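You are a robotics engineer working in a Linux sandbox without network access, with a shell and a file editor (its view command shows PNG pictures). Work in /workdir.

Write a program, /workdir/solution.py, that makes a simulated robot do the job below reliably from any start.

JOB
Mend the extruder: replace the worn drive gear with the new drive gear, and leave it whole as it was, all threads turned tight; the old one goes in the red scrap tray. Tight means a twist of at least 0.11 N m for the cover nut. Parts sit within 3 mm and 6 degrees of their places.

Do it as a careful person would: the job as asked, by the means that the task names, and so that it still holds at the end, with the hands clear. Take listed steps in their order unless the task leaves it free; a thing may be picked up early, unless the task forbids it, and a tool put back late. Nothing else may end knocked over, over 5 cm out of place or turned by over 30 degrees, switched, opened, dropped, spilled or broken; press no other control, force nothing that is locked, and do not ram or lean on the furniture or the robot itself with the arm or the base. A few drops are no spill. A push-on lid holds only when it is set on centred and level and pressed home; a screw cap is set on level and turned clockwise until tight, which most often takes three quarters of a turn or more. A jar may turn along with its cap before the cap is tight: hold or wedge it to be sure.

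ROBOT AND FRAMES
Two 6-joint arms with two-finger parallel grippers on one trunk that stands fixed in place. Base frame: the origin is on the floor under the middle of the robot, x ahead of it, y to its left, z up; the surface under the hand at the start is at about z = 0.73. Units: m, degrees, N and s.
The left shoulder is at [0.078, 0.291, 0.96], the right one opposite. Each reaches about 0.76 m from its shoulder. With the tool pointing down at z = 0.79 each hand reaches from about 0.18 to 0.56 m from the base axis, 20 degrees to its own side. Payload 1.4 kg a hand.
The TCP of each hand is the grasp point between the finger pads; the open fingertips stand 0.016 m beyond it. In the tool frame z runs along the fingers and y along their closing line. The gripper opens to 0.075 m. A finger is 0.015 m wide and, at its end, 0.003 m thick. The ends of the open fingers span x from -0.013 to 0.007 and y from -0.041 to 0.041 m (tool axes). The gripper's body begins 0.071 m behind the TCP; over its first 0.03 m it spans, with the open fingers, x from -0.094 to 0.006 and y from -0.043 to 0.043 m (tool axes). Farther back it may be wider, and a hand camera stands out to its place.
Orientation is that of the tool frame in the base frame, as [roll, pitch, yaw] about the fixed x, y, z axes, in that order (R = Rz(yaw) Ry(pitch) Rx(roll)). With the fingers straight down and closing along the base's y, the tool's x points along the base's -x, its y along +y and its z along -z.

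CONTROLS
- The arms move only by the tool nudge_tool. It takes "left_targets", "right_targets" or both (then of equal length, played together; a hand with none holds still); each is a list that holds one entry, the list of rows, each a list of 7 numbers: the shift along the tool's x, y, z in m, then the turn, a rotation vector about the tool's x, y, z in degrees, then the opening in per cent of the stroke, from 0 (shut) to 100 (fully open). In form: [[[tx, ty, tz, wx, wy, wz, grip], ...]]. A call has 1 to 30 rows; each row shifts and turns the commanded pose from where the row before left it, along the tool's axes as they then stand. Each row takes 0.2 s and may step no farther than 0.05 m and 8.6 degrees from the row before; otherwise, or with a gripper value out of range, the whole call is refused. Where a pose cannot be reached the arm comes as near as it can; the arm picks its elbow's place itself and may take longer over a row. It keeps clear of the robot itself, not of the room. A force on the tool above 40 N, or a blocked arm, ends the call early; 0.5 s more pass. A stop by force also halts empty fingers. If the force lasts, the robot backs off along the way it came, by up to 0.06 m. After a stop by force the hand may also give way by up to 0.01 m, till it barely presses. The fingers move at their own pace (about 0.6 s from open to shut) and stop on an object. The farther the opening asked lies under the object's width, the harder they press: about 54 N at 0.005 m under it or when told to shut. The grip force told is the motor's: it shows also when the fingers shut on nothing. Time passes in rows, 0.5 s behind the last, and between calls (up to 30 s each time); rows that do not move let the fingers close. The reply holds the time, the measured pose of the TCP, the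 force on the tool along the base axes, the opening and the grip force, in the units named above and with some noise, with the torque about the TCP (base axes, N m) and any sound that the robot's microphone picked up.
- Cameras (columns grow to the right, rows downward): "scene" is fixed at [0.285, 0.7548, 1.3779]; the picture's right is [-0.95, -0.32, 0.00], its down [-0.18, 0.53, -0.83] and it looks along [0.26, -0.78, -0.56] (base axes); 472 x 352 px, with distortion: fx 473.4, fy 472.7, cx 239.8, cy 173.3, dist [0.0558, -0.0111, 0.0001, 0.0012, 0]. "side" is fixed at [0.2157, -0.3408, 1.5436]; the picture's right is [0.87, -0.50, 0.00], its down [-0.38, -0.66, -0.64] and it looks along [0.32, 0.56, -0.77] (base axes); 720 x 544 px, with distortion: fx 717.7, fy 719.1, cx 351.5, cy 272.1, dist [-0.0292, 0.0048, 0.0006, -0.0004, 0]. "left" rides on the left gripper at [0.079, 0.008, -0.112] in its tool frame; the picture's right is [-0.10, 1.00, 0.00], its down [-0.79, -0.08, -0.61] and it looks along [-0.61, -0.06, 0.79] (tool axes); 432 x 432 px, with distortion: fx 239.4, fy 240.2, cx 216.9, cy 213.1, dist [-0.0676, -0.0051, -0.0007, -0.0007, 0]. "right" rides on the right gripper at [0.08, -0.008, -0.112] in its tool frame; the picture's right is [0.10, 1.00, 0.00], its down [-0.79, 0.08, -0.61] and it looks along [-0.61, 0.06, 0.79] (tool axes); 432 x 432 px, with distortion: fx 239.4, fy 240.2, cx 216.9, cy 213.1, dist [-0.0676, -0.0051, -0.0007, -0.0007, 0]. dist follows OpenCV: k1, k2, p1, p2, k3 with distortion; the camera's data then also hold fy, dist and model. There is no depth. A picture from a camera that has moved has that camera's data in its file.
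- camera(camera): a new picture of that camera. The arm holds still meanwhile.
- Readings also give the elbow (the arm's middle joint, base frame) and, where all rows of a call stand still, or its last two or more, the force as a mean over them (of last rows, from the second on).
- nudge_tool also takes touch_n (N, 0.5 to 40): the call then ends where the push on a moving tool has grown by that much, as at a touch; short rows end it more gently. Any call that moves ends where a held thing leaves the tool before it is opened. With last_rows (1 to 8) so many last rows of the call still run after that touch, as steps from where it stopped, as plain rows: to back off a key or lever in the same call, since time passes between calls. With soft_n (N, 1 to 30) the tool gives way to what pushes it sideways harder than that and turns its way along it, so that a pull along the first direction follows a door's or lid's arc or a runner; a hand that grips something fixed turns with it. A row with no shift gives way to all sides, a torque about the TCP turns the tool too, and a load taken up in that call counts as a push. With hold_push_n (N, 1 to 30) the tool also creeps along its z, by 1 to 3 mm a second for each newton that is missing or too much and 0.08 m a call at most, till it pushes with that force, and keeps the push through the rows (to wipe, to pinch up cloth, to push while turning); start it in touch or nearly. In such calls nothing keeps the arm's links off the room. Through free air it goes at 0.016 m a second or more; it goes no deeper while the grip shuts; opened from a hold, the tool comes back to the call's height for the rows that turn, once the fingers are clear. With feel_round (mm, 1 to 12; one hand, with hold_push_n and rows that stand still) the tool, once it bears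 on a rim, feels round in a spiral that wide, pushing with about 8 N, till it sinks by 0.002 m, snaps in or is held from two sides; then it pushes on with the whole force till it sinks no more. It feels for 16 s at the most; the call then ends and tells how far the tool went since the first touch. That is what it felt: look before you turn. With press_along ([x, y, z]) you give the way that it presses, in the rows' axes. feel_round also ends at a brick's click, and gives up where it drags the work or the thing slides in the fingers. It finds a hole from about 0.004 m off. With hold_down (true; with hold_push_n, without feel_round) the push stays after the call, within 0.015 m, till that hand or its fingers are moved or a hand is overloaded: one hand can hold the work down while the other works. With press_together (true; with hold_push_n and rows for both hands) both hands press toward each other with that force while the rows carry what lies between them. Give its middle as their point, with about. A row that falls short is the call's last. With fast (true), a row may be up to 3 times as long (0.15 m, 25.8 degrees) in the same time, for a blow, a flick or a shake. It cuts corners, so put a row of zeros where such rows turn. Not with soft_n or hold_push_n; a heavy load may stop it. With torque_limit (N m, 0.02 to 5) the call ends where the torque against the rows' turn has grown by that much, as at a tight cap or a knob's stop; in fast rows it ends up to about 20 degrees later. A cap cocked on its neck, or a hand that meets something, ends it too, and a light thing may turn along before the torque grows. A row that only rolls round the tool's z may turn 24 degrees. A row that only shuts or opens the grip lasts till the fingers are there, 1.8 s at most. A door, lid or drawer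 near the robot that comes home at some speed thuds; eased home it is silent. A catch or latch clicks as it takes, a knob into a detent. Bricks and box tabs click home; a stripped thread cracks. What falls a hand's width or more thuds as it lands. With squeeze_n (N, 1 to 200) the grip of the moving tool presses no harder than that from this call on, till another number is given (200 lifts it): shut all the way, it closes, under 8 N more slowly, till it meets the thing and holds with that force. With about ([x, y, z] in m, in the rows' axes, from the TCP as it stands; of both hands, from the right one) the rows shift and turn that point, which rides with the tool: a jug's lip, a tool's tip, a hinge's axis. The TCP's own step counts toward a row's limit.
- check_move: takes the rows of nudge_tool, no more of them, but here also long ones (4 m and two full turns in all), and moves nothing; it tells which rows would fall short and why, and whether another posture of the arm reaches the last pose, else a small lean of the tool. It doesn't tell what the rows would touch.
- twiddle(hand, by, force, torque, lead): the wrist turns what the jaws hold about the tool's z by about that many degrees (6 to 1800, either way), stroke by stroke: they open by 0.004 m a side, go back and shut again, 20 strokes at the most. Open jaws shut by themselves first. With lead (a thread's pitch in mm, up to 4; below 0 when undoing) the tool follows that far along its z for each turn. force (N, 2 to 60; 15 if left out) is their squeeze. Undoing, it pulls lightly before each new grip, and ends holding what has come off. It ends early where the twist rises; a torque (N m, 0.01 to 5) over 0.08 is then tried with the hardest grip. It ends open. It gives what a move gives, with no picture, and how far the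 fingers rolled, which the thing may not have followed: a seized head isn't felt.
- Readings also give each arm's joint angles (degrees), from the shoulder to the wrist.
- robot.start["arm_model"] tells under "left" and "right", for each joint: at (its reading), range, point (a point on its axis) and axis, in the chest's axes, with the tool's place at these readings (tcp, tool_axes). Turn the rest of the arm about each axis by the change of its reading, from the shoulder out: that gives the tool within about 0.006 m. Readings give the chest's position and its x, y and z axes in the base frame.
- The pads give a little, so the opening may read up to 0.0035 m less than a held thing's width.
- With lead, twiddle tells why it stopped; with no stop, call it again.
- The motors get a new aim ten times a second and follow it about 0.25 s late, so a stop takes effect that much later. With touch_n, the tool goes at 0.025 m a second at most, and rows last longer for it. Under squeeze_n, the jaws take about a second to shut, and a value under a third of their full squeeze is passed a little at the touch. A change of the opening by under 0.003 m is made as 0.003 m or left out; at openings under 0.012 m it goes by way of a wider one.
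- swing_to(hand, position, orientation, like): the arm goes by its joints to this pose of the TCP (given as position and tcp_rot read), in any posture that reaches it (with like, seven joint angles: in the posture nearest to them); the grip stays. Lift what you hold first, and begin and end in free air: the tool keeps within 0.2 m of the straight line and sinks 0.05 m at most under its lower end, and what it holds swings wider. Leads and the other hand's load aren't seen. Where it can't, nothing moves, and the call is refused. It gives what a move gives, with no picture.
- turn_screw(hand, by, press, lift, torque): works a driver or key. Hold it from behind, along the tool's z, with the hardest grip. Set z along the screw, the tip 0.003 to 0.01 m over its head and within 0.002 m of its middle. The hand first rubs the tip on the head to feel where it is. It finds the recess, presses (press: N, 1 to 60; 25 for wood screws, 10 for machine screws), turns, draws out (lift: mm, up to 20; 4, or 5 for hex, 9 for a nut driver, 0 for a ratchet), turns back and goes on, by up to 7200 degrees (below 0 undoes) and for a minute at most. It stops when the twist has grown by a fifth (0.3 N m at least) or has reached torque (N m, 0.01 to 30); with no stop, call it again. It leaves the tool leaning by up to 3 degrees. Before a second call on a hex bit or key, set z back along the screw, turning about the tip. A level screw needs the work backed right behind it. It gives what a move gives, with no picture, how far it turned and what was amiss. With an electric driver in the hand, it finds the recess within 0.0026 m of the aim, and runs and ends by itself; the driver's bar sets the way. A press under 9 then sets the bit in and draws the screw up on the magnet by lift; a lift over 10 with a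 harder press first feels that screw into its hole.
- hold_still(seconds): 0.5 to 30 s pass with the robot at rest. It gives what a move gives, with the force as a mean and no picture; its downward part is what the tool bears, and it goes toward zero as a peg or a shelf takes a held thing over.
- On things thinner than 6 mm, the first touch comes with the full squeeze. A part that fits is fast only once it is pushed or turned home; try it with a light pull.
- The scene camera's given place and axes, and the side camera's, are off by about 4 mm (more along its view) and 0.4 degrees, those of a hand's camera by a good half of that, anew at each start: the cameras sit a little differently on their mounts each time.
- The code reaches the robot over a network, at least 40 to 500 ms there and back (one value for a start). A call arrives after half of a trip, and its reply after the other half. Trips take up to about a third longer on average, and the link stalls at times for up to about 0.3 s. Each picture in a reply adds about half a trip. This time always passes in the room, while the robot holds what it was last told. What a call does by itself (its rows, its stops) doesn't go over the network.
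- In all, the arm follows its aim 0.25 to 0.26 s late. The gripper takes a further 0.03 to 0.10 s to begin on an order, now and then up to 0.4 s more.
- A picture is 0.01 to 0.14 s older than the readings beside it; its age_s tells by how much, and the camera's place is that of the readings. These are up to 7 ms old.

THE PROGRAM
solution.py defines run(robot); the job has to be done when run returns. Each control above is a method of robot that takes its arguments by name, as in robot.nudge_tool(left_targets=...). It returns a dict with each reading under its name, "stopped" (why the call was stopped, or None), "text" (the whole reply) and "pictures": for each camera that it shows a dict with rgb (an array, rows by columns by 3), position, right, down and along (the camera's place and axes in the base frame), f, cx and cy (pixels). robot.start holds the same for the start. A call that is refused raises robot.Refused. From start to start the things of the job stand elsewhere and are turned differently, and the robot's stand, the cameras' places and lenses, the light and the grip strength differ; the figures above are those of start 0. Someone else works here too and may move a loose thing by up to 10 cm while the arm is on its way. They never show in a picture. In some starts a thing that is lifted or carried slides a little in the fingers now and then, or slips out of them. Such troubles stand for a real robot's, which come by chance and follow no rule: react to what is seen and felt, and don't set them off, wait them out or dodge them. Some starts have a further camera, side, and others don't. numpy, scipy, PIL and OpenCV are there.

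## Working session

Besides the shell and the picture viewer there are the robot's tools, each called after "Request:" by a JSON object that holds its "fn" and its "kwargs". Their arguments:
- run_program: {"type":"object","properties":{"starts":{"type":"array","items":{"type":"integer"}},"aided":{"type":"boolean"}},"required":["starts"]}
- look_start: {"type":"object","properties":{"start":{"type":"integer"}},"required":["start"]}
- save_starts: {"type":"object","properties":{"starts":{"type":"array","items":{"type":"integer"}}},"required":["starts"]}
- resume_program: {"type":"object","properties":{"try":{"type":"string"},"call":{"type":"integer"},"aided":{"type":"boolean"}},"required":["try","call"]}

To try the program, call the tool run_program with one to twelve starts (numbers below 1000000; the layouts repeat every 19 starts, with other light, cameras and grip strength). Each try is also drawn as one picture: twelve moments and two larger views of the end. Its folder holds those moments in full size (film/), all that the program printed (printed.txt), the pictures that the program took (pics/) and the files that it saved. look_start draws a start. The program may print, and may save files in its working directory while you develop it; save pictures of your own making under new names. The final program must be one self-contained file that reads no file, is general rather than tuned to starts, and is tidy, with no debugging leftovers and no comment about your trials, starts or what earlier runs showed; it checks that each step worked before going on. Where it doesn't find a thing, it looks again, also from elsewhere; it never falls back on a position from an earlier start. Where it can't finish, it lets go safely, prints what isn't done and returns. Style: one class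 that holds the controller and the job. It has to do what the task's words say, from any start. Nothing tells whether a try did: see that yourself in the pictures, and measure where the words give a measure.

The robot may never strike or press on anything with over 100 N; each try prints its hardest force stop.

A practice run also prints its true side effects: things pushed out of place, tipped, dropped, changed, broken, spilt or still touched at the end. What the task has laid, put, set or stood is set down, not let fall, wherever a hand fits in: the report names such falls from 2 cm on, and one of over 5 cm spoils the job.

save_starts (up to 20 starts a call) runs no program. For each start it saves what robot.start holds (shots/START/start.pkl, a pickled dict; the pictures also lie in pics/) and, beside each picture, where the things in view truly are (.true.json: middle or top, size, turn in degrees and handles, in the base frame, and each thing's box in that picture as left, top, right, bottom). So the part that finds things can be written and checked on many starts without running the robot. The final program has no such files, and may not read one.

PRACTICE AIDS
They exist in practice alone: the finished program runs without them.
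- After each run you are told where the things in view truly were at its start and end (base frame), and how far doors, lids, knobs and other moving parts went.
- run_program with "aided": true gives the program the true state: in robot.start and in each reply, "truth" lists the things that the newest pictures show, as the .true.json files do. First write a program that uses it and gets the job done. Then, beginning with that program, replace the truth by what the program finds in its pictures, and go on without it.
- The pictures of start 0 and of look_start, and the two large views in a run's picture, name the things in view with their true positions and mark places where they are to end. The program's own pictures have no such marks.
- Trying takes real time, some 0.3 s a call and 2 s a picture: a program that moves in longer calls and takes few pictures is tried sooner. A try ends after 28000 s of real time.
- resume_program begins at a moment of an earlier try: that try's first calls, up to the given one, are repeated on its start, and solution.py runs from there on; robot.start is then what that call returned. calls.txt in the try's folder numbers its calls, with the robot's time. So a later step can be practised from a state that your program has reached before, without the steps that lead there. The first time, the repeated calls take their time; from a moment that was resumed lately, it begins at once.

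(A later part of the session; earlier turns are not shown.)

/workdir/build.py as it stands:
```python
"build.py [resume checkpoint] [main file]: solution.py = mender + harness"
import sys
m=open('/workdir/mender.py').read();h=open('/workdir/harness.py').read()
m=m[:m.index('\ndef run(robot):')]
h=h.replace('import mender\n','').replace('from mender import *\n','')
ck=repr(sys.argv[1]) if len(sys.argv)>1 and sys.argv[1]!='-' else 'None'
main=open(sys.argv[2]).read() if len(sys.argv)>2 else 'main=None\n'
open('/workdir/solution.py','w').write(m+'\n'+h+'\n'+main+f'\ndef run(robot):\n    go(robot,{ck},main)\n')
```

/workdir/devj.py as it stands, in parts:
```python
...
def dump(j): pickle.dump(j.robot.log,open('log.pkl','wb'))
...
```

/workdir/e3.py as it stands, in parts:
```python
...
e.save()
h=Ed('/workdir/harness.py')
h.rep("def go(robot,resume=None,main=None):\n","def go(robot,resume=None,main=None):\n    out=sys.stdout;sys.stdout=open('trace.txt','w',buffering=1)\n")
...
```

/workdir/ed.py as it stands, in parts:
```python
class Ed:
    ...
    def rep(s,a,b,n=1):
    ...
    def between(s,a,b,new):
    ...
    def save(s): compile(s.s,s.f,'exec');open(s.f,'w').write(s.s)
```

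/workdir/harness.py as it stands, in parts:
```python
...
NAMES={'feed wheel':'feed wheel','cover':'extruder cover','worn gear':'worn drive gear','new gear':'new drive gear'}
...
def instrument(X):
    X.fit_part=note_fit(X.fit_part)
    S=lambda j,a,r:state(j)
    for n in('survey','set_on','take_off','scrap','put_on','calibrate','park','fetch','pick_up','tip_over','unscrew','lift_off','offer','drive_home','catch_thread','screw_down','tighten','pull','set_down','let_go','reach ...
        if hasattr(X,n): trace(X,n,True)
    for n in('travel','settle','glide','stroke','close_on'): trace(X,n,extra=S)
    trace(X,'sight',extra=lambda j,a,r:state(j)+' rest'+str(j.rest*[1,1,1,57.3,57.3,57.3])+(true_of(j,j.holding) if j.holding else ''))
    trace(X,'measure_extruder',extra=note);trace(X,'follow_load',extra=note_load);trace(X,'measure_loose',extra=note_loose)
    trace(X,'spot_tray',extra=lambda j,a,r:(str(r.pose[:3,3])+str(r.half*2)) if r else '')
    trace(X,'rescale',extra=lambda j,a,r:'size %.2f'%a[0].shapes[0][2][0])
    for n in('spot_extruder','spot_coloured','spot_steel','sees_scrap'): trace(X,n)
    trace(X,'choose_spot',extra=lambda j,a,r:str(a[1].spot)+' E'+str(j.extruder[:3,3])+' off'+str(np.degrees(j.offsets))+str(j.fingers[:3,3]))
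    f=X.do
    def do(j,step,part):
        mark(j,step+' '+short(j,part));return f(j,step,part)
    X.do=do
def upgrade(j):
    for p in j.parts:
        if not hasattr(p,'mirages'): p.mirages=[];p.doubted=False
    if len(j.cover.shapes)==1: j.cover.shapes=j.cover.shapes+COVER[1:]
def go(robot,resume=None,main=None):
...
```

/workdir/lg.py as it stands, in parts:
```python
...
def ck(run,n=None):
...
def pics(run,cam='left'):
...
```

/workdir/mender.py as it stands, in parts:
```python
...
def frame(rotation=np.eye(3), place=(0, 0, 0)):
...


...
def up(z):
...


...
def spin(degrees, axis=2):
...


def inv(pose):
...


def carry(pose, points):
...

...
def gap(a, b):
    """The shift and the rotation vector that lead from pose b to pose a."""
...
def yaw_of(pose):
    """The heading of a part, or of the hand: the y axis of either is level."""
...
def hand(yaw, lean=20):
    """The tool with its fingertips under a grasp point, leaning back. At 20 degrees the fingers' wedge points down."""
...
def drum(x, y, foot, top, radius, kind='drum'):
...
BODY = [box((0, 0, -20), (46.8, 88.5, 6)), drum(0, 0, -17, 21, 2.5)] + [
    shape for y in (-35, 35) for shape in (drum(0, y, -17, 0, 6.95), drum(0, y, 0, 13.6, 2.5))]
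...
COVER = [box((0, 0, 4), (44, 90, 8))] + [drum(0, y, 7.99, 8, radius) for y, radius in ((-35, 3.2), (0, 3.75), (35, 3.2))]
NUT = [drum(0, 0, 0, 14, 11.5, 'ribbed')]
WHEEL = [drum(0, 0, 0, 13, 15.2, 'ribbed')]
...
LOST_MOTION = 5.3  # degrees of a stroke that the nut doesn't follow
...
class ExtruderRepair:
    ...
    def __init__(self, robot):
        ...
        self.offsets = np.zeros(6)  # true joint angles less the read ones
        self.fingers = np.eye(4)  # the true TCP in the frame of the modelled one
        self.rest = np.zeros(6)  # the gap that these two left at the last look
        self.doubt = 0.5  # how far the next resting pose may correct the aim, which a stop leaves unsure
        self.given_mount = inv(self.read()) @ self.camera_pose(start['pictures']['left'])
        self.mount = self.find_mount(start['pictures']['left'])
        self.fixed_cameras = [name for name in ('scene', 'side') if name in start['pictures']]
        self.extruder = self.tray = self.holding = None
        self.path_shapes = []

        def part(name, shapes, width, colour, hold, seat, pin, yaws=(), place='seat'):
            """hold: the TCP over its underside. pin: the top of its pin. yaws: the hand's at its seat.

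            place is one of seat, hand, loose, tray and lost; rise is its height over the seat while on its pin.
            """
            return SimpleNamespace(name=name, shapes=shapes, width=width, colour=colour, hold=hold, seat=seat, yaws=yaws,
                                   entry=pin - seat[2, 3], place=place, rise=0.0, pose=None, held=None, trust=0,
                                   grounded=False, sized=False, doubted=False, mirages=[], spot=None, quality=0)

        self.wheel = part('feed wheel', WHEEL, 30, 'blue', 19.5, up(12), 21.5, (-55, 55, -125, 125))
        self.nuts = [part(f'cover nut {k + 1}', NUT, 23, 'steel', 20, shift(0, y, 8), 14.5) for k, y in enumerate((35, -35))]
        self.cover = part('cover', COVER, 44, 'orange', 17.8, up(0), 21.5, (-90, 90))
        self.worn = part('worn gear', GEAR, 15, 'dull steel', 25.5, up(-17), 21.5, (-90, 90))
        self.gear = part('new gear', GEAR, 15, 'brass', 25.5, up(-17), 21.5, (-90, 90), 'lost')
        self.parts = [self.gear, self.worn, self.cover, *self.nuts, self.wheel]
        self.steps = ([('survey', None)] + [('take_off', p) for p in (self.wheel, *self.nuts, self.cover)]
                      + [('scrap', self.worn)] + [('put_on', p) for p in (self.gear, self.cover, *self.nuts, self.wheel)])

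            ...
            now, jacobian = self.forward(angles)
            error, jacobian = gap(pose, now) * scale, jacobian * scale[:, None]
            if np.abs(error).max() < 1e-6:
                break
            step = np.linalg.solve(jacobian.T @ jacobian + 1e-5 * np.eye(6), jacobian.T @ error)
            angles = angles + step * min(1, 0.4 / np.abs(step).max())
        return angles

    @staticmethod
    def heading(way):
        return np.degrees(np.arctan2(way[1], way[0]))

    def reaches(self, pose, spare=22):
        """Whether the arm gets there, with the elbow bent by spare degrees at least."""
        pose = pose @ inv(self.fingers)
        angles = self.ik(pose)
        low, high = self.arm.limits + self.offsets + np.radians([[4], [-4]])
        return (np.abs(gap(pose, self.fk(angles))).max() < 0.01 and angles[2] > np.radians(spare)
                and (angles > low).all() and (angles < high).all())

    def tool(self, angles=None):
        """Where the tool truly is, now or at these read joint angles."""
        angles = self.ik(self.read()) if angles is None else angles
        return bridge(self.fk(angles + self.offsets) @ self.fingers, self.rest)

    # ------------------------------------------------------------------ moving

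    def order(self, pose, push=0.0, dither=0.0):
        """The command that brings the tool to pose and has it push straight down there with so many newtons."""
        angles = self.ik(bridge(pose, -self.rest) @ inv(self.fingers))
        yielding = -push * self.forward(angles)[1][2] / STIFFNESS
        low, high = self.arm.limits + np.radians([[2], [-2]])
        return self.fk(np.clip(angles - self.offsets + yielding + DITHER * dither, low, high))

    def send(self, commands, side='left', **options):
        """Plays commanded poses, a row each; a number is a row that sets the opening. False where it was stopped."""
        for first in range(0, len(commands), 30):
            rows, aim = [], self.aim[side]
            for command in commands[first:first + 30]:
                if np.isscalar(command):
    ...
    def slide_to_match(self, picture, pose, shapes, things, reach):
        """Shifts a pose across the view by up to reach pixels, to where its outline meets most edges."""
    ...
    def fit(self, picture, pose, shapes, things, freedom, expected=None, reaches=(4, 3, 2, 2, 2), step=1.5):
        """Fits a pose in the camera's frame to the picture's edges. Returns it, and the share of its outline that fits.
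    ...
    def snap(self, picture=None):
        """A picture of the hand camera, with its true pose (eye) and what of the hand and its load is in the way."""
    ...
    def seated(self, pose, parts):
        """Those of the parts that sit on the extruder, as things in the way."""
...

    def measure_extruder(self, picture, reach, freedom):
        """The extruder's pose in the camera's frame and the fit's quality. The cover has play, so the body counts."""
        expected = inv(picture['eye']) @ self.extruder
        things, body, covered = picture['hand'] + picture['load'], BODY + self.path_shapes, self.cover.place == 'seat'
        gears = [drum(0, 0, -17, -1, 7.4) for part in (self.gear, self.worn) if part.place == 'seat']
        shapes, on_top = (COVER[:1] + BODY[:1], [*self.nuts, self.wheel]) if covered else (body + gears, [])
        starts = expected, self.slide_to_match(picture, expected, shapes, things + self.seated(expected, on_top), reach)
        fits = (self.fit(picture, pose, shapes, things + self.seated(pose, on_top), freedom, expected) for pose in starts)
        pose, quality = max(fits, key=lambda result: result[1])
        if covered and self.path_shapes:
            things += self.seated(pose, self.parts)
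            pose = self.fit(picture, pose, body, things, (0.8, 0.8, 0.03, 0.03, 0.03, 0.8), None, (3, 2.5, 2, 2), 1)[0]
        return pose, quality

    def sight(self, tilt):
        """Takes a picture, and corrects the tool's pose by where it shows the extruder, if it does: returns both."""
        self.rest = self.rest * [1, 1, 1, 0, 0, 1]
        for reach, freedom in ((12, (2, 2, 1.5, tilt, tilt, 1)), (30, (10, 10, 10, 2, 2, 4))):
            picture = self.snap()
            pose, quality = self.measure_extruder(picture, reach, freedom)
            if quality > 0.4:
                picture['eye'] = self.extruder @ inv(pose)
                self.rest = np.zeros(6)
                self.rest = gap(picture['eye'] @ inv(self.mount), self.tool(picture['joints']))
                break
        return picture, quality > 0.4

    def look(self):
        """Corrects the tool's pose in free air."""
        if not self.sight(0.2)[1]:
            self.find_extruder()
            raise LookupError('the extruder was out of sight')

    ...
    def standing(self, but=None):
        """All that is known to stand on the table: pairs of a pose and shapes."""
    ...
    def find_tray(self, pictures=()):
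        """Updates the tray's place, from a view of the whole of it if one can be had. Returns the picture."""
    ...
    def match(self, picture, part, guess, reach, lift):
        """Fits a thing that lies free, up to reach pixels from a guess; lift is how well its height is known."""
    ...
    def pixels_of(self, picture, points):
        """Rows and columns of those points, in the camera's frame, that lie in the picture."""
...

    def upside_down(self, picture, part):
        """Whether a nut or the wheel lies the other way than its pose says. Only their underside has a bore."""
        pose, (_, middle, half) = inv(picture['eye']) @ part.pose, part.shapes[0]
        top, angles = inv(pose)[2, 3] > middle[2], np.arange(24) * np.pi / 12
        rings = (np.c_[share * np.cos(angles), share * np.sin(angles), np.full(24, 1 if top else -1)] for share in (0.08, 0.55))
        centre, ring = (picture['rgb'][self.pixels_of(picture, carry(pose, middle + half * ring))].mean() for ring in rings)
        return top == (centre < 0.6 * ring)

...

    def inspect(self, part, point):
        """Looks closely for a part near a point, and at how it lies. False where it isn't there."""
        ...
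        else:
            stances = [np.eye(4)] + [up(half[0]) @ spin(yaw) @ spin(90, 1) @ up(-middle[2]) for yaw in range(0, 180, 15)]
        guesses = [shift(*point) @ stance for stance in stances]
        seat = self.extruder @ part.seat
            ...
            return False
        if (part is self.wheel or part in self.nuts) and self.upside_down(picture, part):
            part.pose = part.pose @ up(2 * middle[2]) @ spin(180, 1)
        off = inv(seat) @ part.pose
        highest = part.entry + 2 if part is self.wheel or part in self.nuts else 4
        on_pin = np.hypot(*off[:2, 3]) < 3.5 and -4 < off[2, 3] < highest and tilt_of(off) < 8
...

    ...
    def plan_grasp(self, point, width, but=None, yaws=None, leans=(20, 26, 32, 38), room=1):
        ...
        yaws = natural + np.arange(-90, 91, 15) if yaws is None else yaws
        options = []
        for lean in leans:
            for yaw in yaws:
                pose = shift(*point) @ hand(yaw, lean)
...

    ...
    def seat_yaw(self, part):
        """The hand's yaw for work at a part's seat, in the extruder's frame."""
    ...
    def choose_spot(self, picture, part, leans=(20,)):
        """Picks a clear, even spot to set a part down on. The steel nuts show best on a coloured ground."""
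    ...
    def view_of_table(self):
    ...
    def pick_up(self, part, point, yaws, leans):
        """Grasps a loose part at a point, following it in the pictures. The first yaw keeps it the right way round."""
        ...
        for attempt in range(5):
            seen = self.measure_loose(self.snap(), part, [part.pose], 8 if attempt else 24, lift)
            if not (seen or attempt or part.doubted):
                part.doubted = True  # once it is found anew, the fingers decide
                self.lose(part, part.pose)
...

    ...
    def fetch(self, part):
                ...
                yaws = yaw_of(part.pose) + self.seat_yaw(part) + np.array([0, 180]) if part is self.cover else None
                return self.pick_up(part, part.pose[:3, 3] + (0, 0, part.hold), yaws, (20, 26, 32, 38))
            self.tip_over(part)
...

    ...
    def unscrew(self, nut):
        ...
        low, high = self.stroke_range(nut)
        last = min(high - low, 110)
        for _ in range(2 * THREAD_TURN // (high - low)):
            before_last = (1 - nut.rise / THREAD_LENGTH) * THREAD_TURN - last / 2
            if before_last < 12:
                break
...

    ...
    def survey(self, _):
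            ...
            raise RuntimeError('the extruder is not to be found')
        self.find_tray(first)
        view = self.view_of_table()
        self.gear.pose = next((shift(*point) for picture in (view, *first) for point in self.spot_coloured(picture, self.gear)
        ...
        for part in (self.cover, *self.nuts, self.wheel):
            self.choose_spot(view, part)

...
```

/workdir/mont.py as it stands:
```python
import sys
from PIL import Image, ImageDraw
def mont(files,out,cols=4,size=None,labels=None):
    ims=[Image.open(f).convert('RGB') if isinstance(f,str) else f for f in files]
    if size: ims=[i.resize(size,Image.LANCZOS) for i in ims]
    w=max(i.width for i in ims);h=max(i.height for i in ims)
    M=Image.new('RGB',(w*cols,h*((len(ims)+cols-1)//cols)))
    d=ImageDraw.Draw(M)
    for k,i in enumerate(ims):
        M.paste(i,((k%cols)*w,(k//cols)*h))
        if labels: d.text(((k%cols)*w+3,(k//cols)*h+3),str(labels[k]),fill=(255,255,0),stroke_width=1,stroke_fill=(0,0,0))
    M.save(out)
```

View /workdir/pics/v.png

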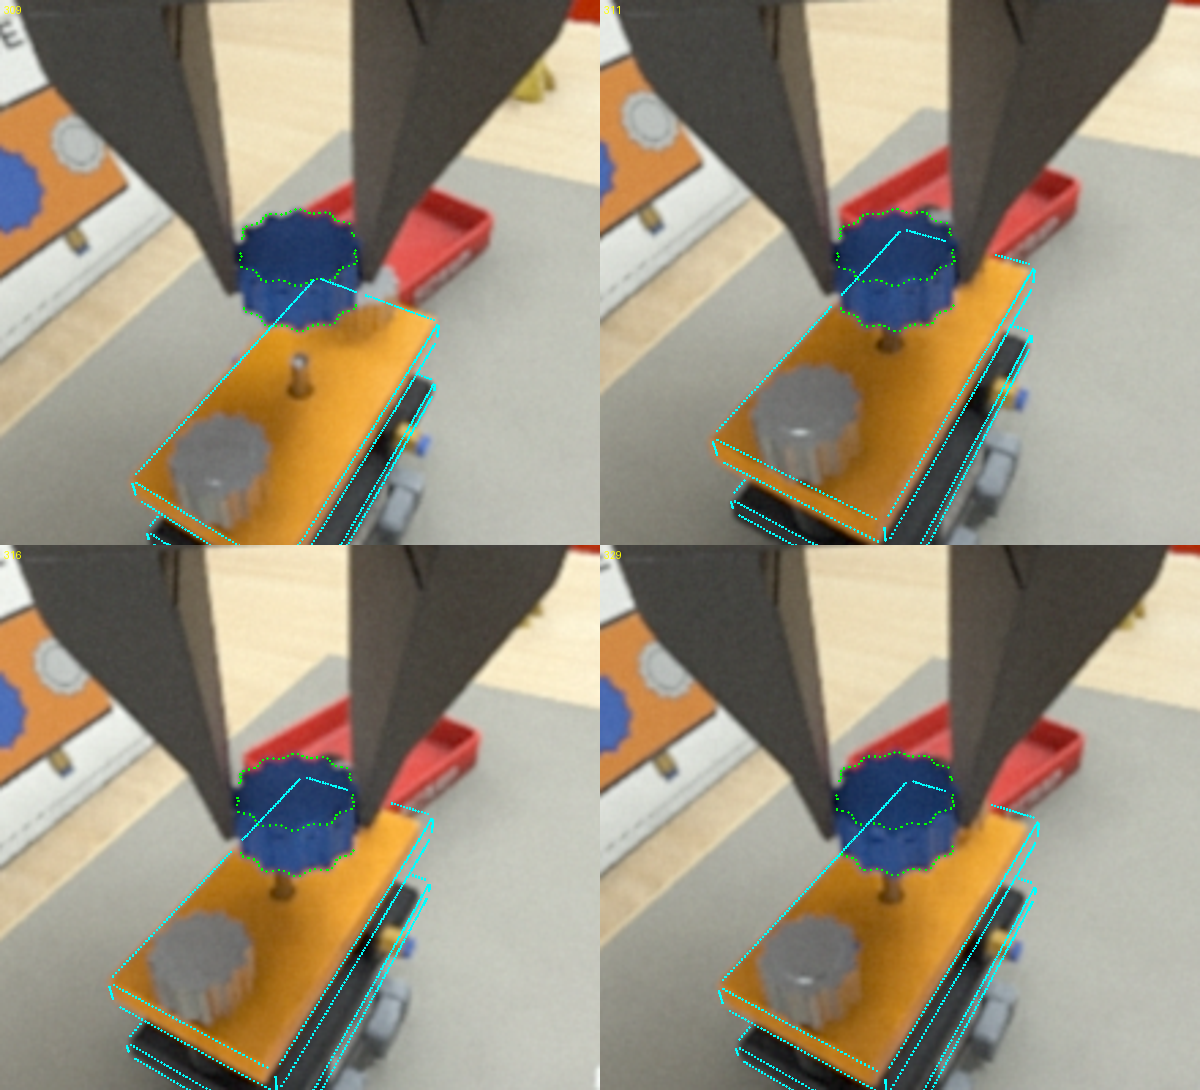

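```bash
cd /workdir; export OMP_NUM_THREADS=1 OPENBLAS_NUM_THREADS=1; cat > w10.py <<'E'
"extruder fits: logged quality against the best of many starts"
from lg import *
import harness,sys,time
from multiprocessing import Pool
def one(run):
    out=[]
    for p in pics(run):
        F=[f for f in p.get('fits',[]) if f[0]=='extruder']
        if not F or p['n']<16 or 'joints' not in p or (run=='034_start31' and p['n']>=280): continue
        j=ck(run,p['n']);(T,q),j.path_shapes,places=F[-1][1:]
        for part,(nm,pl) in zip(j.parts,places): part.place=pl
        j.rest=np.zeros(6);e0=j.tool(p['joints'])@j.mount
        best=[]
        for base in (j.extruder@inv(T),e0):
            for d in (-6,-3,0,3,6):
                ray=inv(base)@j.extruder;ray=ray[:3,3]/np.linalg.norm(ray[:3,3])
                p['eye']=base@frame(place=ray*d)
                best.append(j.measure_extruder(p,12,(2,2,1.5,.4,.4,1)))
        T2,q2=max(best,key=lambda b:b[1])
        tool=lambda T:(inv(T)@inv(j.mount))[:3,3]
        out.append((run,p['n'],dict(places)['cover'],q,q2,np.linalg.norm(tool(T2)-tool(T)),np.linalg.norm(tool(T2)-tool(inv(e0)@j.extruder))))
    return out
if __name__=='__main__':
    R=sum(Pool(2,maxtasksperchild=1).map(one,[f'034_start{k}' for k in (28,3,25,32,23,35)],1),[])
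    pickle.dump(R,open('w10.pkl','wb'))
    for c in (True,False):
        X=[r for r in R if (r[2]=='seat')==c]
        print('covered',c,len(X),'q',np.percentile([r[3] for r in X],[1,5,25,50,75]),'q2',np.percentile([r[4] for r in X],[1,5,25,50,75]),'d',np.percentile([r[5] for r in X],[50,75,90,97]),'from model',np.percentile([r[6] for r in X],[50,75,90,97,100]))
    print([f'{r[0][9:]}:{r[1]} {r[3]:.2f}>{r[4]:.2f} d{r[5]:.1f}' for r in R if r[4]-r[3]>.1])
E
time timeout 570 python3 w10.py
```

```text
covered True 325 q [0.4 0.5 0.6 0.6 0.7] q2 [0.5 0.6 0.6 0.6 0.7] d [0.6 1.4 4.6 9.8] from model [2.1 3.3 4.9 6.1 7.4]
covered False 99 q [0.4 0.5 0.6 0.6 0.7] q2 [0.4 0.5 0.6 0.7 0.7] d [0.4 2.  6.2 7.2] from model [1.9 3.3 6.3 6.7 7.2]
['28:39 0.44>0.61 d0.6', '28:179 0.55>0.69 d6.6', '28:311 0.36>0.62 d3.6', '28:314 0.44>0.62 d9.7', '28:316 0.47>0.63 d10.0', '28:318 0.51>0.62 d7.3', '28:322 0.51>0.62 d12.0', '28:323 0.50>0.62 d10.7', '28:325 0.47>0.63 d10.5', '28:327 0.43>0.66 d9.8', '28:329 0.44>0.64 d9.8', '28:333 0.47>0.60 d9.4', '28:337 0.48>0.62 d9.8', '28:339 0.44>0.63 d9.9', '28:343 0.47>0.60 d6.6', '28:347 0.48>0.59 d9.0', '28:349 0.41>0.62 d10.4', '28:353 0.46>0.61 d7.0', '28:357 0.49>0.62 d6.9', '28:359 0.45>0.65 d10.5', '28:361 0.39>0.62 d11.0', '28:362 0.45>0.62 d3.5', '3:39 0.52>0.64 d0.9', '3:55 0.59>0.70 d3.5', '3:71 0.60>0.73 d4.7', '3:149 0.61>0.71 d6.2', '3:172 0.58>0.71 d6.7', '3:199 0.54>0.65 d4.7', '3:301 0.36>0.62 d1.7', '3:308 0.53>0.63 d1.3', '3:310 0.47>0.60 d1.4', '25:37 0.45>0.61 d2.3', '25:113 0.58>0.86 d4.8', '25:115 0.62>0.74 d3.7', '25:232 0.62>0.77 d0.7', '32:56 0.57>0.70 d4.4', '32:201 0.66>0.82 d7.4', '32:272 0.53>0.65 d1.4', '23:35 0.51>0.61 d1.1', '23:199 0.68>0.81 d6.1', '23:201 0.68>0.79 d7.6', '23:203 0.54>0.70 d6.5', '23:267 0.58>0.70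 d1.1', '35:191 0.56>0.71 d5.3']
real	4m8.556s
user	7m54.183s
sys	0m8.076s
```

```bash
cd /workdir; export OMP_NUM_THREADS=1 OPENBLAS_NUM_THREADS=1; cat > w11.py <<'E'
"extruder fit variants against the truth of the held part"
from lg import *
import harness,sys,time,collections
from multiprocessing import Pool
def measure(self, picture, reach, freedom, depths, reaches=(4,3,2,2,2), plain=True):
        expected = inv(picture['eye']) @ self.extruder
        things, body, covered = picture['hand'] + picture['load'], BODY + self.path_shapes, self.cover.place == 'seat'
        gears = [drum(0, 0, -17, -1, 7.4) for part in (self.gear, self.worn) if part.place == 'seat']
        shapes, on_top = (COVER[:1] + BODY[:1], [*self.nuts, self.wheel]) if covered else (body + gears, [])
        ray=expected[:3,3]/np.linalg.norm(expected[:3,3])
        starts=[frame(place=ray*d)@expected for d in depths]
        starts = [expected]*plain+[self.slide_to_match(picture, s, shapes, things + self.seated(s, on_top), reach) for s in starts]
        fits = (self.fit(picture, pose, shapes, things + self.seated(pose, on_top), freedom, expected,reaches) for pose in starts)
        pose, quality = max(fits, key=lambda result: result[1])
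        if covered and self.path_shapes:
            things += self.seated(pose, self.parts)
            pose = self.fit(picture, pose, body, things, (0.8, 0.8, 0.03, 0.03, 0.03, 0.8), None, (3, 2.5, 2, 2), 1)[0]
        return pose, quality
V={'old':((2,2,1.5,.2,.2,1),(0,)),'d5':((2,2,1.5,.2,.2,1),(-7,-3.5,0,3.5,7)),'d5t.5':((3,3,3,.5,.5,1),(-7,-3.5,0,3.5,7)),'d5t1':((3,3,3,1,1,1),(-7,-3.5,0,3.5,7)),'d3t.5':((3,3,3,.5,.5,1),(-5,0,5))}
def one(run):
    out=[];last=-99;seg=0
    for p in pics(run):
        F=[f for f in p.get('fits',[]) if f[0]=='extruder'];L=[f for f in p.get('fits',[]) if f[0]=='load']
        if not F or not L or 'joints' not in p or not p['truth'] or (run=='034_start31' and p['n']>=253): continue
        j=ck(run,p['n']);(T,q),j.path_shapes,places=F[-1][1:]
        if j.steps[0][0]!='put_on': continue
        name=[nm for nm,pl in places if pl=='hand'][0]
        body=[t for t in p['truth'] if t['name']=='extruder body'];c=[t for t in p['truth'] if t['name']==harness.NAMES.get(name,'cover nut')]
        if not body or not c: continue
        for part,(nm,pl) in zip(j.parts,places): part.place=pl
        mid=carry(L[-1][1],(0,0,{'feed wheel':6.5,'cover':4,'new gear':8}.get(name,7)))
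        tr=[np.array(t['centre'])*1e3-np.array(body[0]['centre'])*1e3-[0,0,20] for t in c]
        tr=min(tr,key=lambda t:np.linalg.norm(t-carry(inv(T),mid)))
        if body[0]['tilt']>0: continue
        j.rest=np.zeros(6);p['eye']=j.tool(p['joints'])@j.mount
        res={'log':(T,q,0)}
        for k,(fr,ds) in V.items():
            t=time.time();r=measure(j,p,12,fr,ds);res[k]=(*r,time.time()-t)
        out.append((run,p['n'],name,mid,tr,res))
    return out
if __name__=='__main__':
    R=sum(Pool(2,maxtasksperchild=1).map(one,[f'034_start{k}' for k in (28,3,25,32,23,35,15,17,19,31)],1),[])
    pickle.dump(R,open('w11.pkl','wb'))
E
cat > w12.py <<'E'
from lg import *
import collections
R=pickle.load(open('w11.pkl','rb'));S=collections.defaultdict(list)
for r in R: S[r[0],r[2]].append(r)
for name in ('new gear','cover','cover nut','feed wheel'):
  for k in R[0][5]:
    dev=[];tot=[];q=[];t=[]
    for (run,nm),X in S.items():
        if nm.rstrip(' 12')!=name: continue
        mid=np.median([r[3] for r in X],0)
        e=np.array([carry(inv(r[5][k][0]),mid)-r[4] for r in X]);dev+=list(np.linalg.norm((e-np.median(e,0))[:,:2],axis=1));tot+=list(e);q+=[r[5][k][1] for r in X];t+=[r[5][k][2] for r in X]
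    tot=np.array(tot)
    print(name,k,len(dev),'dev',np.percentile(dev,[50,90,100]),'tot',np.percentile(np.linalg.norm(tot[:,:2],axis=1),[50,75,90,100]),'mean',tot.mean(0),'q',np.percentile(q,[0,5,50]).round(2)*100,'t%.2f'%np.mean(t))
E
time timeout 570 python3 w11.py; python3 w12.py
```

```text
new gear log 62 dev [0.45 0.85 1.69] tot [0.86 1.15 1.47 2.77] mean [-0.37 -0.5  -0.55] q [55. 59. 64.] t0.00
new gear old 62 dev [0.48 0.93 1.85] tot [1.02 1.24 1.81 2.77] mean [-0.41 -0.63 -0.51] q [56. 57. 63.] t0.19
new gear d5 62 dev [0.43 0.89 3.65] tot [1.01 1.38 1.7  2.98] mean [-0.39 -0.43 -0.36] q [57. 58. 64.] t0.40
new gear d5t.5 62 dev [0.55 2.25 3.83] tot [1.12 1.66 2.85 4.25] mean [-0.31  0.31 -0.35] q [58. 59. 65.] t0.40
new gear d5t1 62 dev [0.68 2.34 3.13] tot [1.05 1.85 2.97 4.2 ] mean [-0.23  0.56 -0.54] q [59. 60. 65.] t0.40
new gear d3t.5 62 dev [0.52 2.91 4.  ] tot [0.98 1.57 2.76 4.21] mean [-0.33  0.09 -0.39] q [58. 59. 65.] t0.26
cover log 49 dev [0.43 1.11 1.66] tot [1.03 1.37 1.68 2.05] mean [-0.51 -0.12 -2.51] q [50. 54. 68.] t0.00
cover old 49 dev [0.63 1.57 3.16] tot [1.15 1.65 2.5  3.53] mean [-0.5  -0.51 -2.06] q [44. 48. 66.] t0.18
cover d5 49 dev [0.58 1.92 4.16] tot [1.16 1.81 3.09 3.53] mean [-0.38  0.27 -1.6 ] q [52. 54. 70.] t0.38
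cover d5t.5 49 dev [1.21 2.16 3.25] tot [1.25 3.07 3.44 3.64] mean [-0.05  1.01 -0.6 ] q [58. 65. 73.] t0.38
cover d5t1 49 dev [1.05 2.51 3.48] tot [1.23 2.47 3.34 3.8 ] mean [ 0.02  0.75 -1.03] q [61. 67. 73.] t0.37
cover d3t.5 49 dev [0.71 2.65 3.94] tot [1.09 2.32 3.33 3.7 ] mean [-0.14  0.41 -1.35] q [53. 56. 72.] t0.25
cover nut log 113 dev [0.69 1.75 3.66] tot [1.32 2.11 2.57 3.74] mean [-0.67  0.41  0.74] q [52. 54. 66.] t0.00
cover nut old 113 dev [0.61 2.24 4.28] tot [1.54 2.39 3.04 3.75] mean [-0.86  0.56  1.1 ] q [47. 54. 66.] t0.18
cover nut d5 113 dev [0.61 2.03 4.28] tot [1.53 2.34 2.92 3.74] mean [-0.78  0.55  1.  ] q [47. 55. 66.] t0.27
cover nut d5t.5 113 dev [0.55 1.92 3.8 ] tot [1.4  2.03 2.56 3.55] mean [-0.75  0.41  1.05] q [51. 57. 68.] t0.26
cover nut d5t1 113 dev [0.67 1.91 4.85] tot [1.2  1.85 2.4  6.35] mean [-0.52  0.11  0.71] q [56. 58. 69.] t0.27
cover nut d3t.5 113 dev [0.56 1.95 3.79] tot [1.39 2.07 2.63 3.55] mean [-0.76  0.45  1.07] q [54. 57. 68.] t0.19
feed wheel log 84 dev [0.6  2.73 5.13] tot [1.08 1.72 5.37 7.11] mean [ 0.82 -1.15 -1.64] q [36. 43. 58.] t0.00
feed wheel old 84 dev [0.53 1.24 3.4 ] tot [1.17 1.51 1.76 2.3 ] mean [ 0.07 -0.12 -0.13] q [34. 46. 59.] t0.19
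feed wheel d5 84 dev [0.52 1.24 4.49] tot [1.26 1.51 1.81 3.75] mean [ 0.09 -0.16 -0.02] q [37. 46. 59.] t0.29
feed wheel d5t.5 84 dev [0.54 2.12 5.26] tot [1.12 1.42 2.16 4.58] mean [ 0.09 -0.45 -0.47] q [46. 51. 60.] t0.29
feed wheel d5t1 84 dev [0.53 3.4  3.94] tot [1.14 1.53 3.22 4.06] mean [ 0.12 -0.7  -1.05] q [43. 53. 59.] t0.29
feed wheel d3t.5 84 dev [0.51 1.33 4.4 ] tot [1.09 1.37 1.89 3.91] mean [ 0.02 -0.42 -0.41] q [46. 51. 60.] t0.21
real	3m33.002s
user	6m50.513s
sys	0m3.852s
```

```bash
cd /workdir; cp mender.py mender_v3.py; cat ed.py; grep -n "hand(\|leans\|LOST_MOTION" mender.py | cut -c1-170
```

```text
class Ed:
    def __init__(s,f='/workdir/mender.py'): s.f=f;s.s=open(f).read()
    def rep(s,a,b,n=1):
        assert s.s.count(a)==n,(a,s.s.count(a));s.s=s.s.replace(a,b)
    def between(s,a,b,new):
        assert s.s.count(a)==1,(a,s.s.count(a));i=s.s.index(a);k=s.s.index(b,i+1);s.s=s.s[:i]+new+s.s[k:]
    def save(s): compile(s.s,s.f,'exec');open(s.f,'w').write(s.s)
83:def hand(yaw, lean=20):
112:LOST_MOTION = 5.3  # degrees of a stroke that the nut doesn't follow
318:        rest = shift(270, -360, 960) @ hand(0, 0)
564:            pose = centre @ shift(ahead, aside, 0) @ hand(yaw, lean)
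899:    def plan_grasp(self, point, width, but=None, yaws=None, leans=(20, 26, 32, 38), room=1):
904:        for lean in leans:
906:                pose = shift(*point) @ hand(yaw, lean)
909:                    options.append((abs(lean - leans[0]) + abs((yaw - natural + 180) % 360 - 180) / 15 - 1.5 * clear, pose))
920:            wider = low - 5 * self.reaches(point @ hand(low - 5), spare), high + 5 * self.reaches(point @ hand(high + 5), spare)
933:            if all(self.reaches(self.extruder @ part.seat @ up(part.hold + z) @ hand(yaw), 14) for z in (0, 50)):
937:    def choose_spot(self, picture, part, leans=(20,)):
963:            if self.plan_grasp(point + (0, 0, part.hold), part.width + 16, part, leans=leans, room=8) is not None:
1002:        if part.spot is None or self.plan_grasp(part.spot + (0, 0, part.hold), part.width + 16, leans=(20,)) is None:
1004:        grasp = self.plan_grasp(part.spot + (0, 0, part.hold), part.width + 16, leans=(20,))
1013:    def pick_up(self, part, point, yaws, leans):
1016:        plans = (self.plan_grasp(point, part.width + extra, part, choice, leans, room)
1052:        pose = self.plan_grasp(part.spot + (0, 0, part.hold), part.width + 16, leans=forward)
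1081:        grasp = self.on_pin(part) @ up(part.hold) @ hand(self.seat_yaw(part))
1121:            return [self.order(axis @ hand(yaw)) for yaw in np.linspace(a, b, int(np.ceil(abs(b - a) / 22)) + 1)[1:]]
1124:        back = [nut.width + 10] + arc(yaw_of(self.tool()), start) + [self.order(axis @ hand(start))] * 2
1131:        turned = end - start - np.sign(end - start) * LOST_MOTION if done else yaw_of(self.tool()) - start
1143:            self.stroke(nut, low, min(high, low + before_last + LOST_MOTION), 5.5 if nut.rise else 12)
1257:            self.travel(frame(place=self.extruder[:3, 3]) @ spin(natural) @ shift(-back, 0, height) @ hand(yaw, lean), 75)
1299:        self.travel(self.extruder @ up(50) @ hand(self.seat_yaw(self.worn) / 2), 75, False)
1311:        pose = self.plan_grasp(point, part.width + 8, leans=(20, 25, 30, 35, 40, 45), room=0)
```

```bash
cd /workdir; cat > e5.py <<'E'
from ed import Ed
e=Ed()
e.rep("NUT = [drum(0, 0, 0, 14, 11.5, 'ribbed')]","NUT = [drum(0, 0, 3.3, 14, 11.5, 'ribbed'), drum(0, 0, 0, 3.3, 7.2)]")
e.rep("LOST_MOTION = 5.3  # degrees of a stroke that the nut doesn't follow\n","")
e.rep("def hand(yaw, lean=20):","def hand(yaw, lean):")
e.rep("        self.path_shapes = []\n\n","        self.path_shapes = []\n        self.lean = 20  # of the hand at work\n\n")
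e.rep("        self.parts = [self.gear, self.worn, self.cover, *self.nuts, self.wheel]\n","        self.knobs = [*self.nuts, self.wheel]\n        self.parts = [self.gear, self.worn, self.cover, *self.knobs]\n")
# extruder fit
e.between("    def measure_extruder(","        fits = (self.fit(picture, pose, shapes, things + self.seated(pose, on_top)",'''    def measure_extruder(self, picture, reach, freedom, depths=(0,)):
        """The extruder's pose in the camera's frame and the fit's quality. The cover has play, so the body counts."""
        expected = inv(picture['eye']) @ self.extruder
        things, body, covered = picture['hand'] + picture['load'], BODY + self.path_shapes, self.cover.place == 'seat'
        gears = [drum(0, 0, -17, -1, 7.4) for part in (self.gear, self.worn) if part.place == 'seat']
        shapes, on_top = (COVER[:1] + BODY[:1], self.knobs) if covered else (body + gears, [])
        starts = [frame(place=expected[:3, 3] * depth / np.linalg.norm(expected[:3, 3])) @ expected for depth in depths]
        starts = [expected] + [self.slide_to_match(picture, pose, shapes, things + self.seated(pose, on_top), reach) for pose in starts]
''')
e.between("        self.rest = self.rest * [1, 1, 1, 0, 0, 1]\n","    def look(self):",'''        self.rest = self.rest * [1, 1, 1, 0, 0, 1]
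        picture, fits, depths = self.snap(), [], (-8, -4, 0, 4, 8)
        for enough, *search in ((0.53, 12, (2, 2, 1.5, tilt, tilt, 1)), (0.45, 12, (3, 3, 3, tilt + 0.3, tilt + 0.3, 1), depths),
                                (0.4, 30, (10, 10, 10, 2, 2, 4), depths)):
            fits.append(self.measure_extruder(picture, *search))
            pose, quality = max(fits, key=lambda result: result[1])
            if quality > enough:
                picture['eye'] = self.extruder @ inv(pose)
                self.rest = np.zeros(6)
                self.rest = gap(picture['eye'] @ inv(self.mount), self.tool(picture['joints']))
                return picture, True
        return picture, False

''')
e.between("    def upside_down(","    def inspect(",'''    @staticmethod
    def turned_over(part):
        return part.pose @ up(2 * part.shapes[0][1][2]) @ spin(180, 1)

    def upside_down(self, picture, part):
        """Whether a nut or the wheel is seen to lie the other way round than its pose says. Only its underside has a bore."""
        eye = carry(inv(part.pose), picture['eye'][:3, 3]) - part.shapes[0][1]
        if part not in self.knobs or abs(eye[2]) < 0.3 * np.linalg.norm(eye):
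            return False
        pose = inv(picture['eye']) @ (self.turned_over(part) if eye[2] > 0 else part.pose)
        circle = np.array([spin(angle)[0, :3] for angle in range(0, 360, 15)])
        centre, ring = (picture['rgb'][self.pixels_of(picture, carry(pose, radius * circle))][:, 2] for radius in (0.8, 5.5))
        return len(centre) == len(ring) > 0 and (eye[2] > 0) == (centre.min() < 0.45 * np.median(ring))

    def measure_loose(self, picture, part, guesses, reach, lift, least=0.42):
        """Updates the pose of a part that lies free, from the best of the guesses. False where none fits."""
        pose, part.quality = max((self.match(picture, part, guess, reach, lift) for guess in guesses), key=lambda match: match[1])
        taken = any(np.linalg.norm((pose - other)[:3, 3]) < 9 for other, shapes in self.standing(part) if len(shapes) == 1)
        found = part.quality > least and not taken and sum(np.linalg.norm(pose[:2, 3] - place) < 8 for place in part.mirages) < 2
        if found:
            part.pose = pose
        return found

''')
e.rep('''            stances = [np.eye(4)] + [up(half[0]) @ spin(yaw) @ spin(90, 1) @ up(-middle[2]) for yaw in range(0, 180, 15)]
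''','''            lying = [up(half[0]) @ spin(yaw) @ spin(90, 1) @ up(-middle[2]) for yaw in range(0, 360 if part in self.nuts else 180, 15)]
            stances = [np.eye(4)] + lying + [up(middle[2] + half[2]) @ spin(180, 1)] * (part in self.nuts)
''')
e.rep('''        if (part is self.wheel or part in self.nuts) and self.upside_down(picture, part):
            part.pose = part.pose @ up(2 * middle[2]) @ spin(180, 1)
''','''        if self.upside_down(picture, part):
            part.pose = self.turned_over(part)
''')
e.rep("part.entry + 2 if part is self.wheel or part in self.nuts else 4","part.entry + 2 if part in self.knobs else 4")
e.rep('''            seen = self.measure_loose(self.snap(), part, [part.pose], 8 if attempt else 24, lift)
            if not (seen or attempt or part.doubted):
''','''            picture = self.snap()
            seen = self.measure_loose(picture, part, [part.pose], 8 if attempt else 24, lift) and not self.upside_down(picture, part)
            if not (seen or attempt or part.doubted):
''')
# lean
e.rep('''yaws=None, leans=(20, 26, 32, 38), room=1):''','''yaws=None, leans=None, room=1):''')
e.rep('''        options = []
        for lean in leans:
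''','''        leans, options = leans or range(self.lean, self.lean + 19, 6), []
        for lean in leans:
''')
e.rep('''            wider = low - 5 * self.reaches(point @ hand(low - 5), spare), high + 5 * self.reaches(point @ hand(high + 5), spare)
''','''            wider = tuple(yaw + k * self.reaches(point @ hand(yaw + k, self.lean), spare) for yaw, k in ((low, -5), (high, 5)))
''')
e.rep("up(part.hold + z) @ hand(yaw), 14)","up(part.hold + z) @ hand(yaw, self.lean), 14)")
e.rep("def choose_spot(self, picture, part, leans=(20,)):","def choose_spot(self, picture, part, leans):")
e.rep("part.width + 16, leans=(20,)) is None:\n            self.choose_spot(self.view_of_table(), part)","part.width + 16, leans=[self.lean]) is None:\n            self.choose_spot(self.view_of_table(), part, [self.lean])")
e.rep("part.width + 16, leans=(20,))\n","part.width + 16, leans=[self.lean])\n")
e.rep("            self.choose_spot(view, part)","            self.choose_spot(view, part, [self.lean])")
e.rep("def pick_up(self, part, point, yaws, leans):","def pick_up(self, part, point, yaws, leans=None):")
e.rep("(0, 0, part.hold), yaws, (20, 26, 32, 38))","(0, 0, part.hold), yaws)")
e.rep("@ hand(self.seat_yaw(part))","@ hand(self.seat_yaw(part), self.lean)")
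e.rep("hand(self.seat_yaw(self.worn) / 2)","hand(self.seat_yaw(self.worn) / 2, self.lean)")
e.rep("leans=(20, 25, 30, 35, 40, 45), room=0)","leans=range(self.lean, 48, 5), room=0)")
e.rep('''            return [self.order(axis @ hand(yaw)) for yaw in np.linspace(a, b, int(np.ceil(abs(b - a) / 22)) + 1)[1:]]''',
'''            return [self.order(axis @ hand(yaw, self.lean)) for yaw in np.linspace(a, b, int(np.ceil(abs(b - a) / 22)) + 1)[1:]]''')
e.rep("[self.order(axis @ hand(start))] * 2","[self.order(axis @ hand(start, self.lean))] * 2")
e.rep("turned = end - start - np.sign(end - start) * LOST_MOTION if done else yaw_of(self.tool()) - start","turned = (end if done else yaw_of(self.tool())) - start")
e.rep('''        last = min(high - low, 110)
''','''        last = min(high - low, 130)
''')
e.rep("THREAD_TURN - last / 2\n","THREAD_TURN - 0.6 * last\n")
e.rep("low + before_last + LOST_MOTION)","low + before_last)")
e.rep('''        self.find_tray(first)
''','''        while self.lean < 32 and not any(self.reaches(self.extruder @ up(68) @ hand(yaw, self.lean), 38) for yaw in self.cover.yaws):
            self.lean += 2  # leaning back brings the wrist nearer
        self.find_tray(first)
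''')
e.save()
h=Ed('/workdir/harness.py')
h.rep("    if len(j.cover.shapes)==1","    if not hasattr(j,'lean'): j.lean=20;j.knobs=[*j.nuts,j.wheel]\n    for p in j.nuts:\n        if len(p.shapes)==1: p.shapes=NUT\n    if len(j.cover.shapes)==1")
h.rep("' off'+str(np.degrees(j.offsets))","' lean%d'%j.lean+' off'+str(np.degrees(j.offsets))")
h.rep("for n in('spot_extruder',","for n in('upside_down','spot_extruder',")
h.save()
E
python3 e5.py && cat > w7.py <<'E'
"re-run loose matches of the logged runs with the present code"
from lg import *
import harness,sys,time
from multiprocessing import Pool
NAMES=harness.NAMES
def one(run):
    out=[]
    try: P=pics(run)
    except Exception as x: return out
    for p in P:
        F=[f for f in p.get('fits',[]) if f[0]=='loose']
        if not F or 'eye' not in p: continue
        j=ck(run,p['n']);harness.upgrade(j);T,sh,q=F[0][1:]
        kind=sh[0][0];r=sh[0][2][0]
        if kind!='ribbed': continue
        part=j.wheel if r>13 else min(j.nuts,key=lambda n:1e9 if n.pose is None else np.linalg.norm(n.pose[:3,3]-(p['eye']@T)[:3,3]))
        part.place='lost'
        t=time.time();pose,q2=j.match(p,part,p['eye']@T,14,3);t=time.time()-t
        c=[t for t in p['truth'] or [] if t['name']==NAMES.get(part.name,'cover nut')]
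        if not c: continue
        tt=min(c,key=lambda t:np.linalg.norm(np.array(t['centre'][:2])*1e3-(p['eye']@T)[:2,3]));d=np.linalg.norm(np.array(tt['centre'][:2])*1e3-(p['eye']@T)[:2,3])
        part.pose=pose
        eye = carry(inv(part.pose), p['eye'][:3, 3]) - part.shapes[0][1]
        ps = inv(p['eye']) @ (j.turned_over(part) if eye[2] > 0 else part.pose)
        circle = np.array([spin(angle)[0, :3] for angle in range(0, 360, 15)])
        centre, ring = (p['rgb'][j.pixels_of(p, carry(ps, radius * circle))][:, 2] for radius in (0.8, 5.5))
        ratio=centre.min()/np.median(ring) if len(centre) else 9
        out.append((part.name[:9],d<28,q,q2,np.linalg.norm(pose[:3,3]-(p['eye']@T)[:3,3]),run,p['n'],t,ratio,tt['tilt'],j.upside_down(p,part)))
    return out
if __name__=='__main__':
    R=sum(Pool(2,maxtasksperchild=1).map(one,[d.split('/')[-1] for d in glob.glob('runs/03[014]_*')],1),[])
    for name in sorted({r[0] for r in R}):
        for pos in (True,False):
            X=sorted([r for r in R if r[0]==name and r[1]==pos],key=lambda r:r[3] if pos else -r[3])
            if X: print(name,pos,len(X),'median %.2f t%.2f'%(np.median([r[3] for r in X]),np.mean([r[7] for r in X])),[f'{r[5][2:3]}{r[5][9:]}:{r[6]} {r[2]:.2f}>{r[3]:.2f} d{r[4]:.0f}' for r in X[:9]])
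        for inverted in (False,True):
            X=sorted([r for r in R if r[0]==name and r[1] and (r[9]>150)==inverted],key=lambda r:r[8])
            print(' inverted',inverted,[f'{r[5][2:3]}{r[5][9:]}:{r[6]} {r[8]:.2f} {r[10]}' for r in X[:10]])
    print([f'{r[5]}:{r[6]} {r[2]:.2f}>{r[3]:.2f} d{r[4]:.0f}' for r in R if r[1] and r[4]>3.5])
E
export OMP_NUM_THREADS=1 OPENBLAS_NUM_THREADS=1; time python3 w7.py
```

```text
cover nut True 225 median 0.81 t0.15 ['113:295 0.30>0.00 d25', '414:265 0.41>0.56 d1', '431:259 0.56>0.62 d6', '110:173 0.60>0.63 d1', '431:257 0.52>0.64 d1', '415:186 0.59>0.64 d1', '113:297 0.67>0.65 d3', '431:97 0.67>0.65 d2', '110:171 0.57>0.66 d1']
cover nut False 11 median 0.17 t0.17 ['414:190 0.29>0.34 d42', '111:167 0.11>0.27 d7', '110:164 0.04>0.19 d8', '414:179 0.35>0.18 d15', '111:169 0.24>0.18 d7', '414:177 0.17>0.17 d18', '414:256 0.10>0.16 d9', '110:166 0.18>0.14 d8', '414:184 0.50>0.10 d22']
 inverted False ['414:265 0.70 False', '00:199 0.87 False', '00:203 0.90 False', '414:263 0.90 False', '00:201 0.91 False', '114:181 0.93 False', '06:293 0.94 False', '414:192 0.94 False', '00:205 0.95 False', '19:157 0.95 False']
 inverted True ['431:87 0.00 True', '431:89 0.00 True', '431:91 0.00 True', '431:93 0.00 True', '431:95 0.00 True', '431:97 0.00 True', '431:255 0.00 True', '431:257 0.00 True', '431:259 0.00 True']
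feed whee True 107 median 0.85 t0.14 ['118:279 0.62>0.60 d1', '111:268 0.66>0.67 d0', '43:297 0.66>0.67 d1', '414:395 0.65>0.67 d2', '414:391 0.70>0.68 d0', '425:349 0.69>0.68 d0', '423:368 0.68>0.68 d0', '17:289 0.70>0.68 d0', '419:272 0.67>0.70 d1']
 inverted False ['111:268 0.85 False', '00:269 0.89 False', '423:366 0.89 False', '110:258 0.90 False', '15:263 0.90 False', '435:312 0.91 False', '19:246 0.92 False', '111:264 0.92 False', '423:368 0.92 False', '00:271 0.93 False']
 inverted True []
['034_start19:217 0.78>0.80 d4', '034_start31:259 0.56>0.62 d6', '031_start9:201 0.71>0.93 d4', '034_start25:273 0.68>0.74 d4', '031_start12:243 0.62>0.72 d4', '030_start16:246 0.65>0.74 d5', '030_start16:248 0.65>0.83 d5', '030_start16:250 0.70>0.92 d4', '031_start18:217 0.28>0.68 d9', '030_start1:167 0.79>0.82 d4', '030_start1:171 0.71>0.83 d4', '030_start1:241 0.80>0.86 d4', '031_start13:288 0.32>0.71 d4', '031_start13:293 0.43>0.74 d4', '031_start13:295 0.30>0.00 d25', '034_start3:175 0.76>0.79 d6', '034_start3:231 0.77>0.92 d4', '034_start14:267 0.49>0.67 d6', '034_start35:241 0.61>0.69 d4', '034_start35:245 0.52>0.72 d4']
real	0m28.962s
user	0m50.348s
sys	0m5.117s
```

```bash
cd /workdir; cat > e6.py <<'E'
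from ed import Ed
e=Ed()
e.rep('''8 if attempt else 24, lift) and not self.upside_down(picture, part)
''','''8 if attempt else 24, lift)
            if seen and self.upside_down(picture, part):
                part.pose = self.turned_over(part)
                raise LookupError(f'the {part.name} lies the other way round')
''')
e.save()
E
python3 e6.py; python3 build.py; python3 -m pyflakes mender.py 2>&1 | head; rm -rf runs/02*
```

```text
python3.13: No module named pyflakes
```

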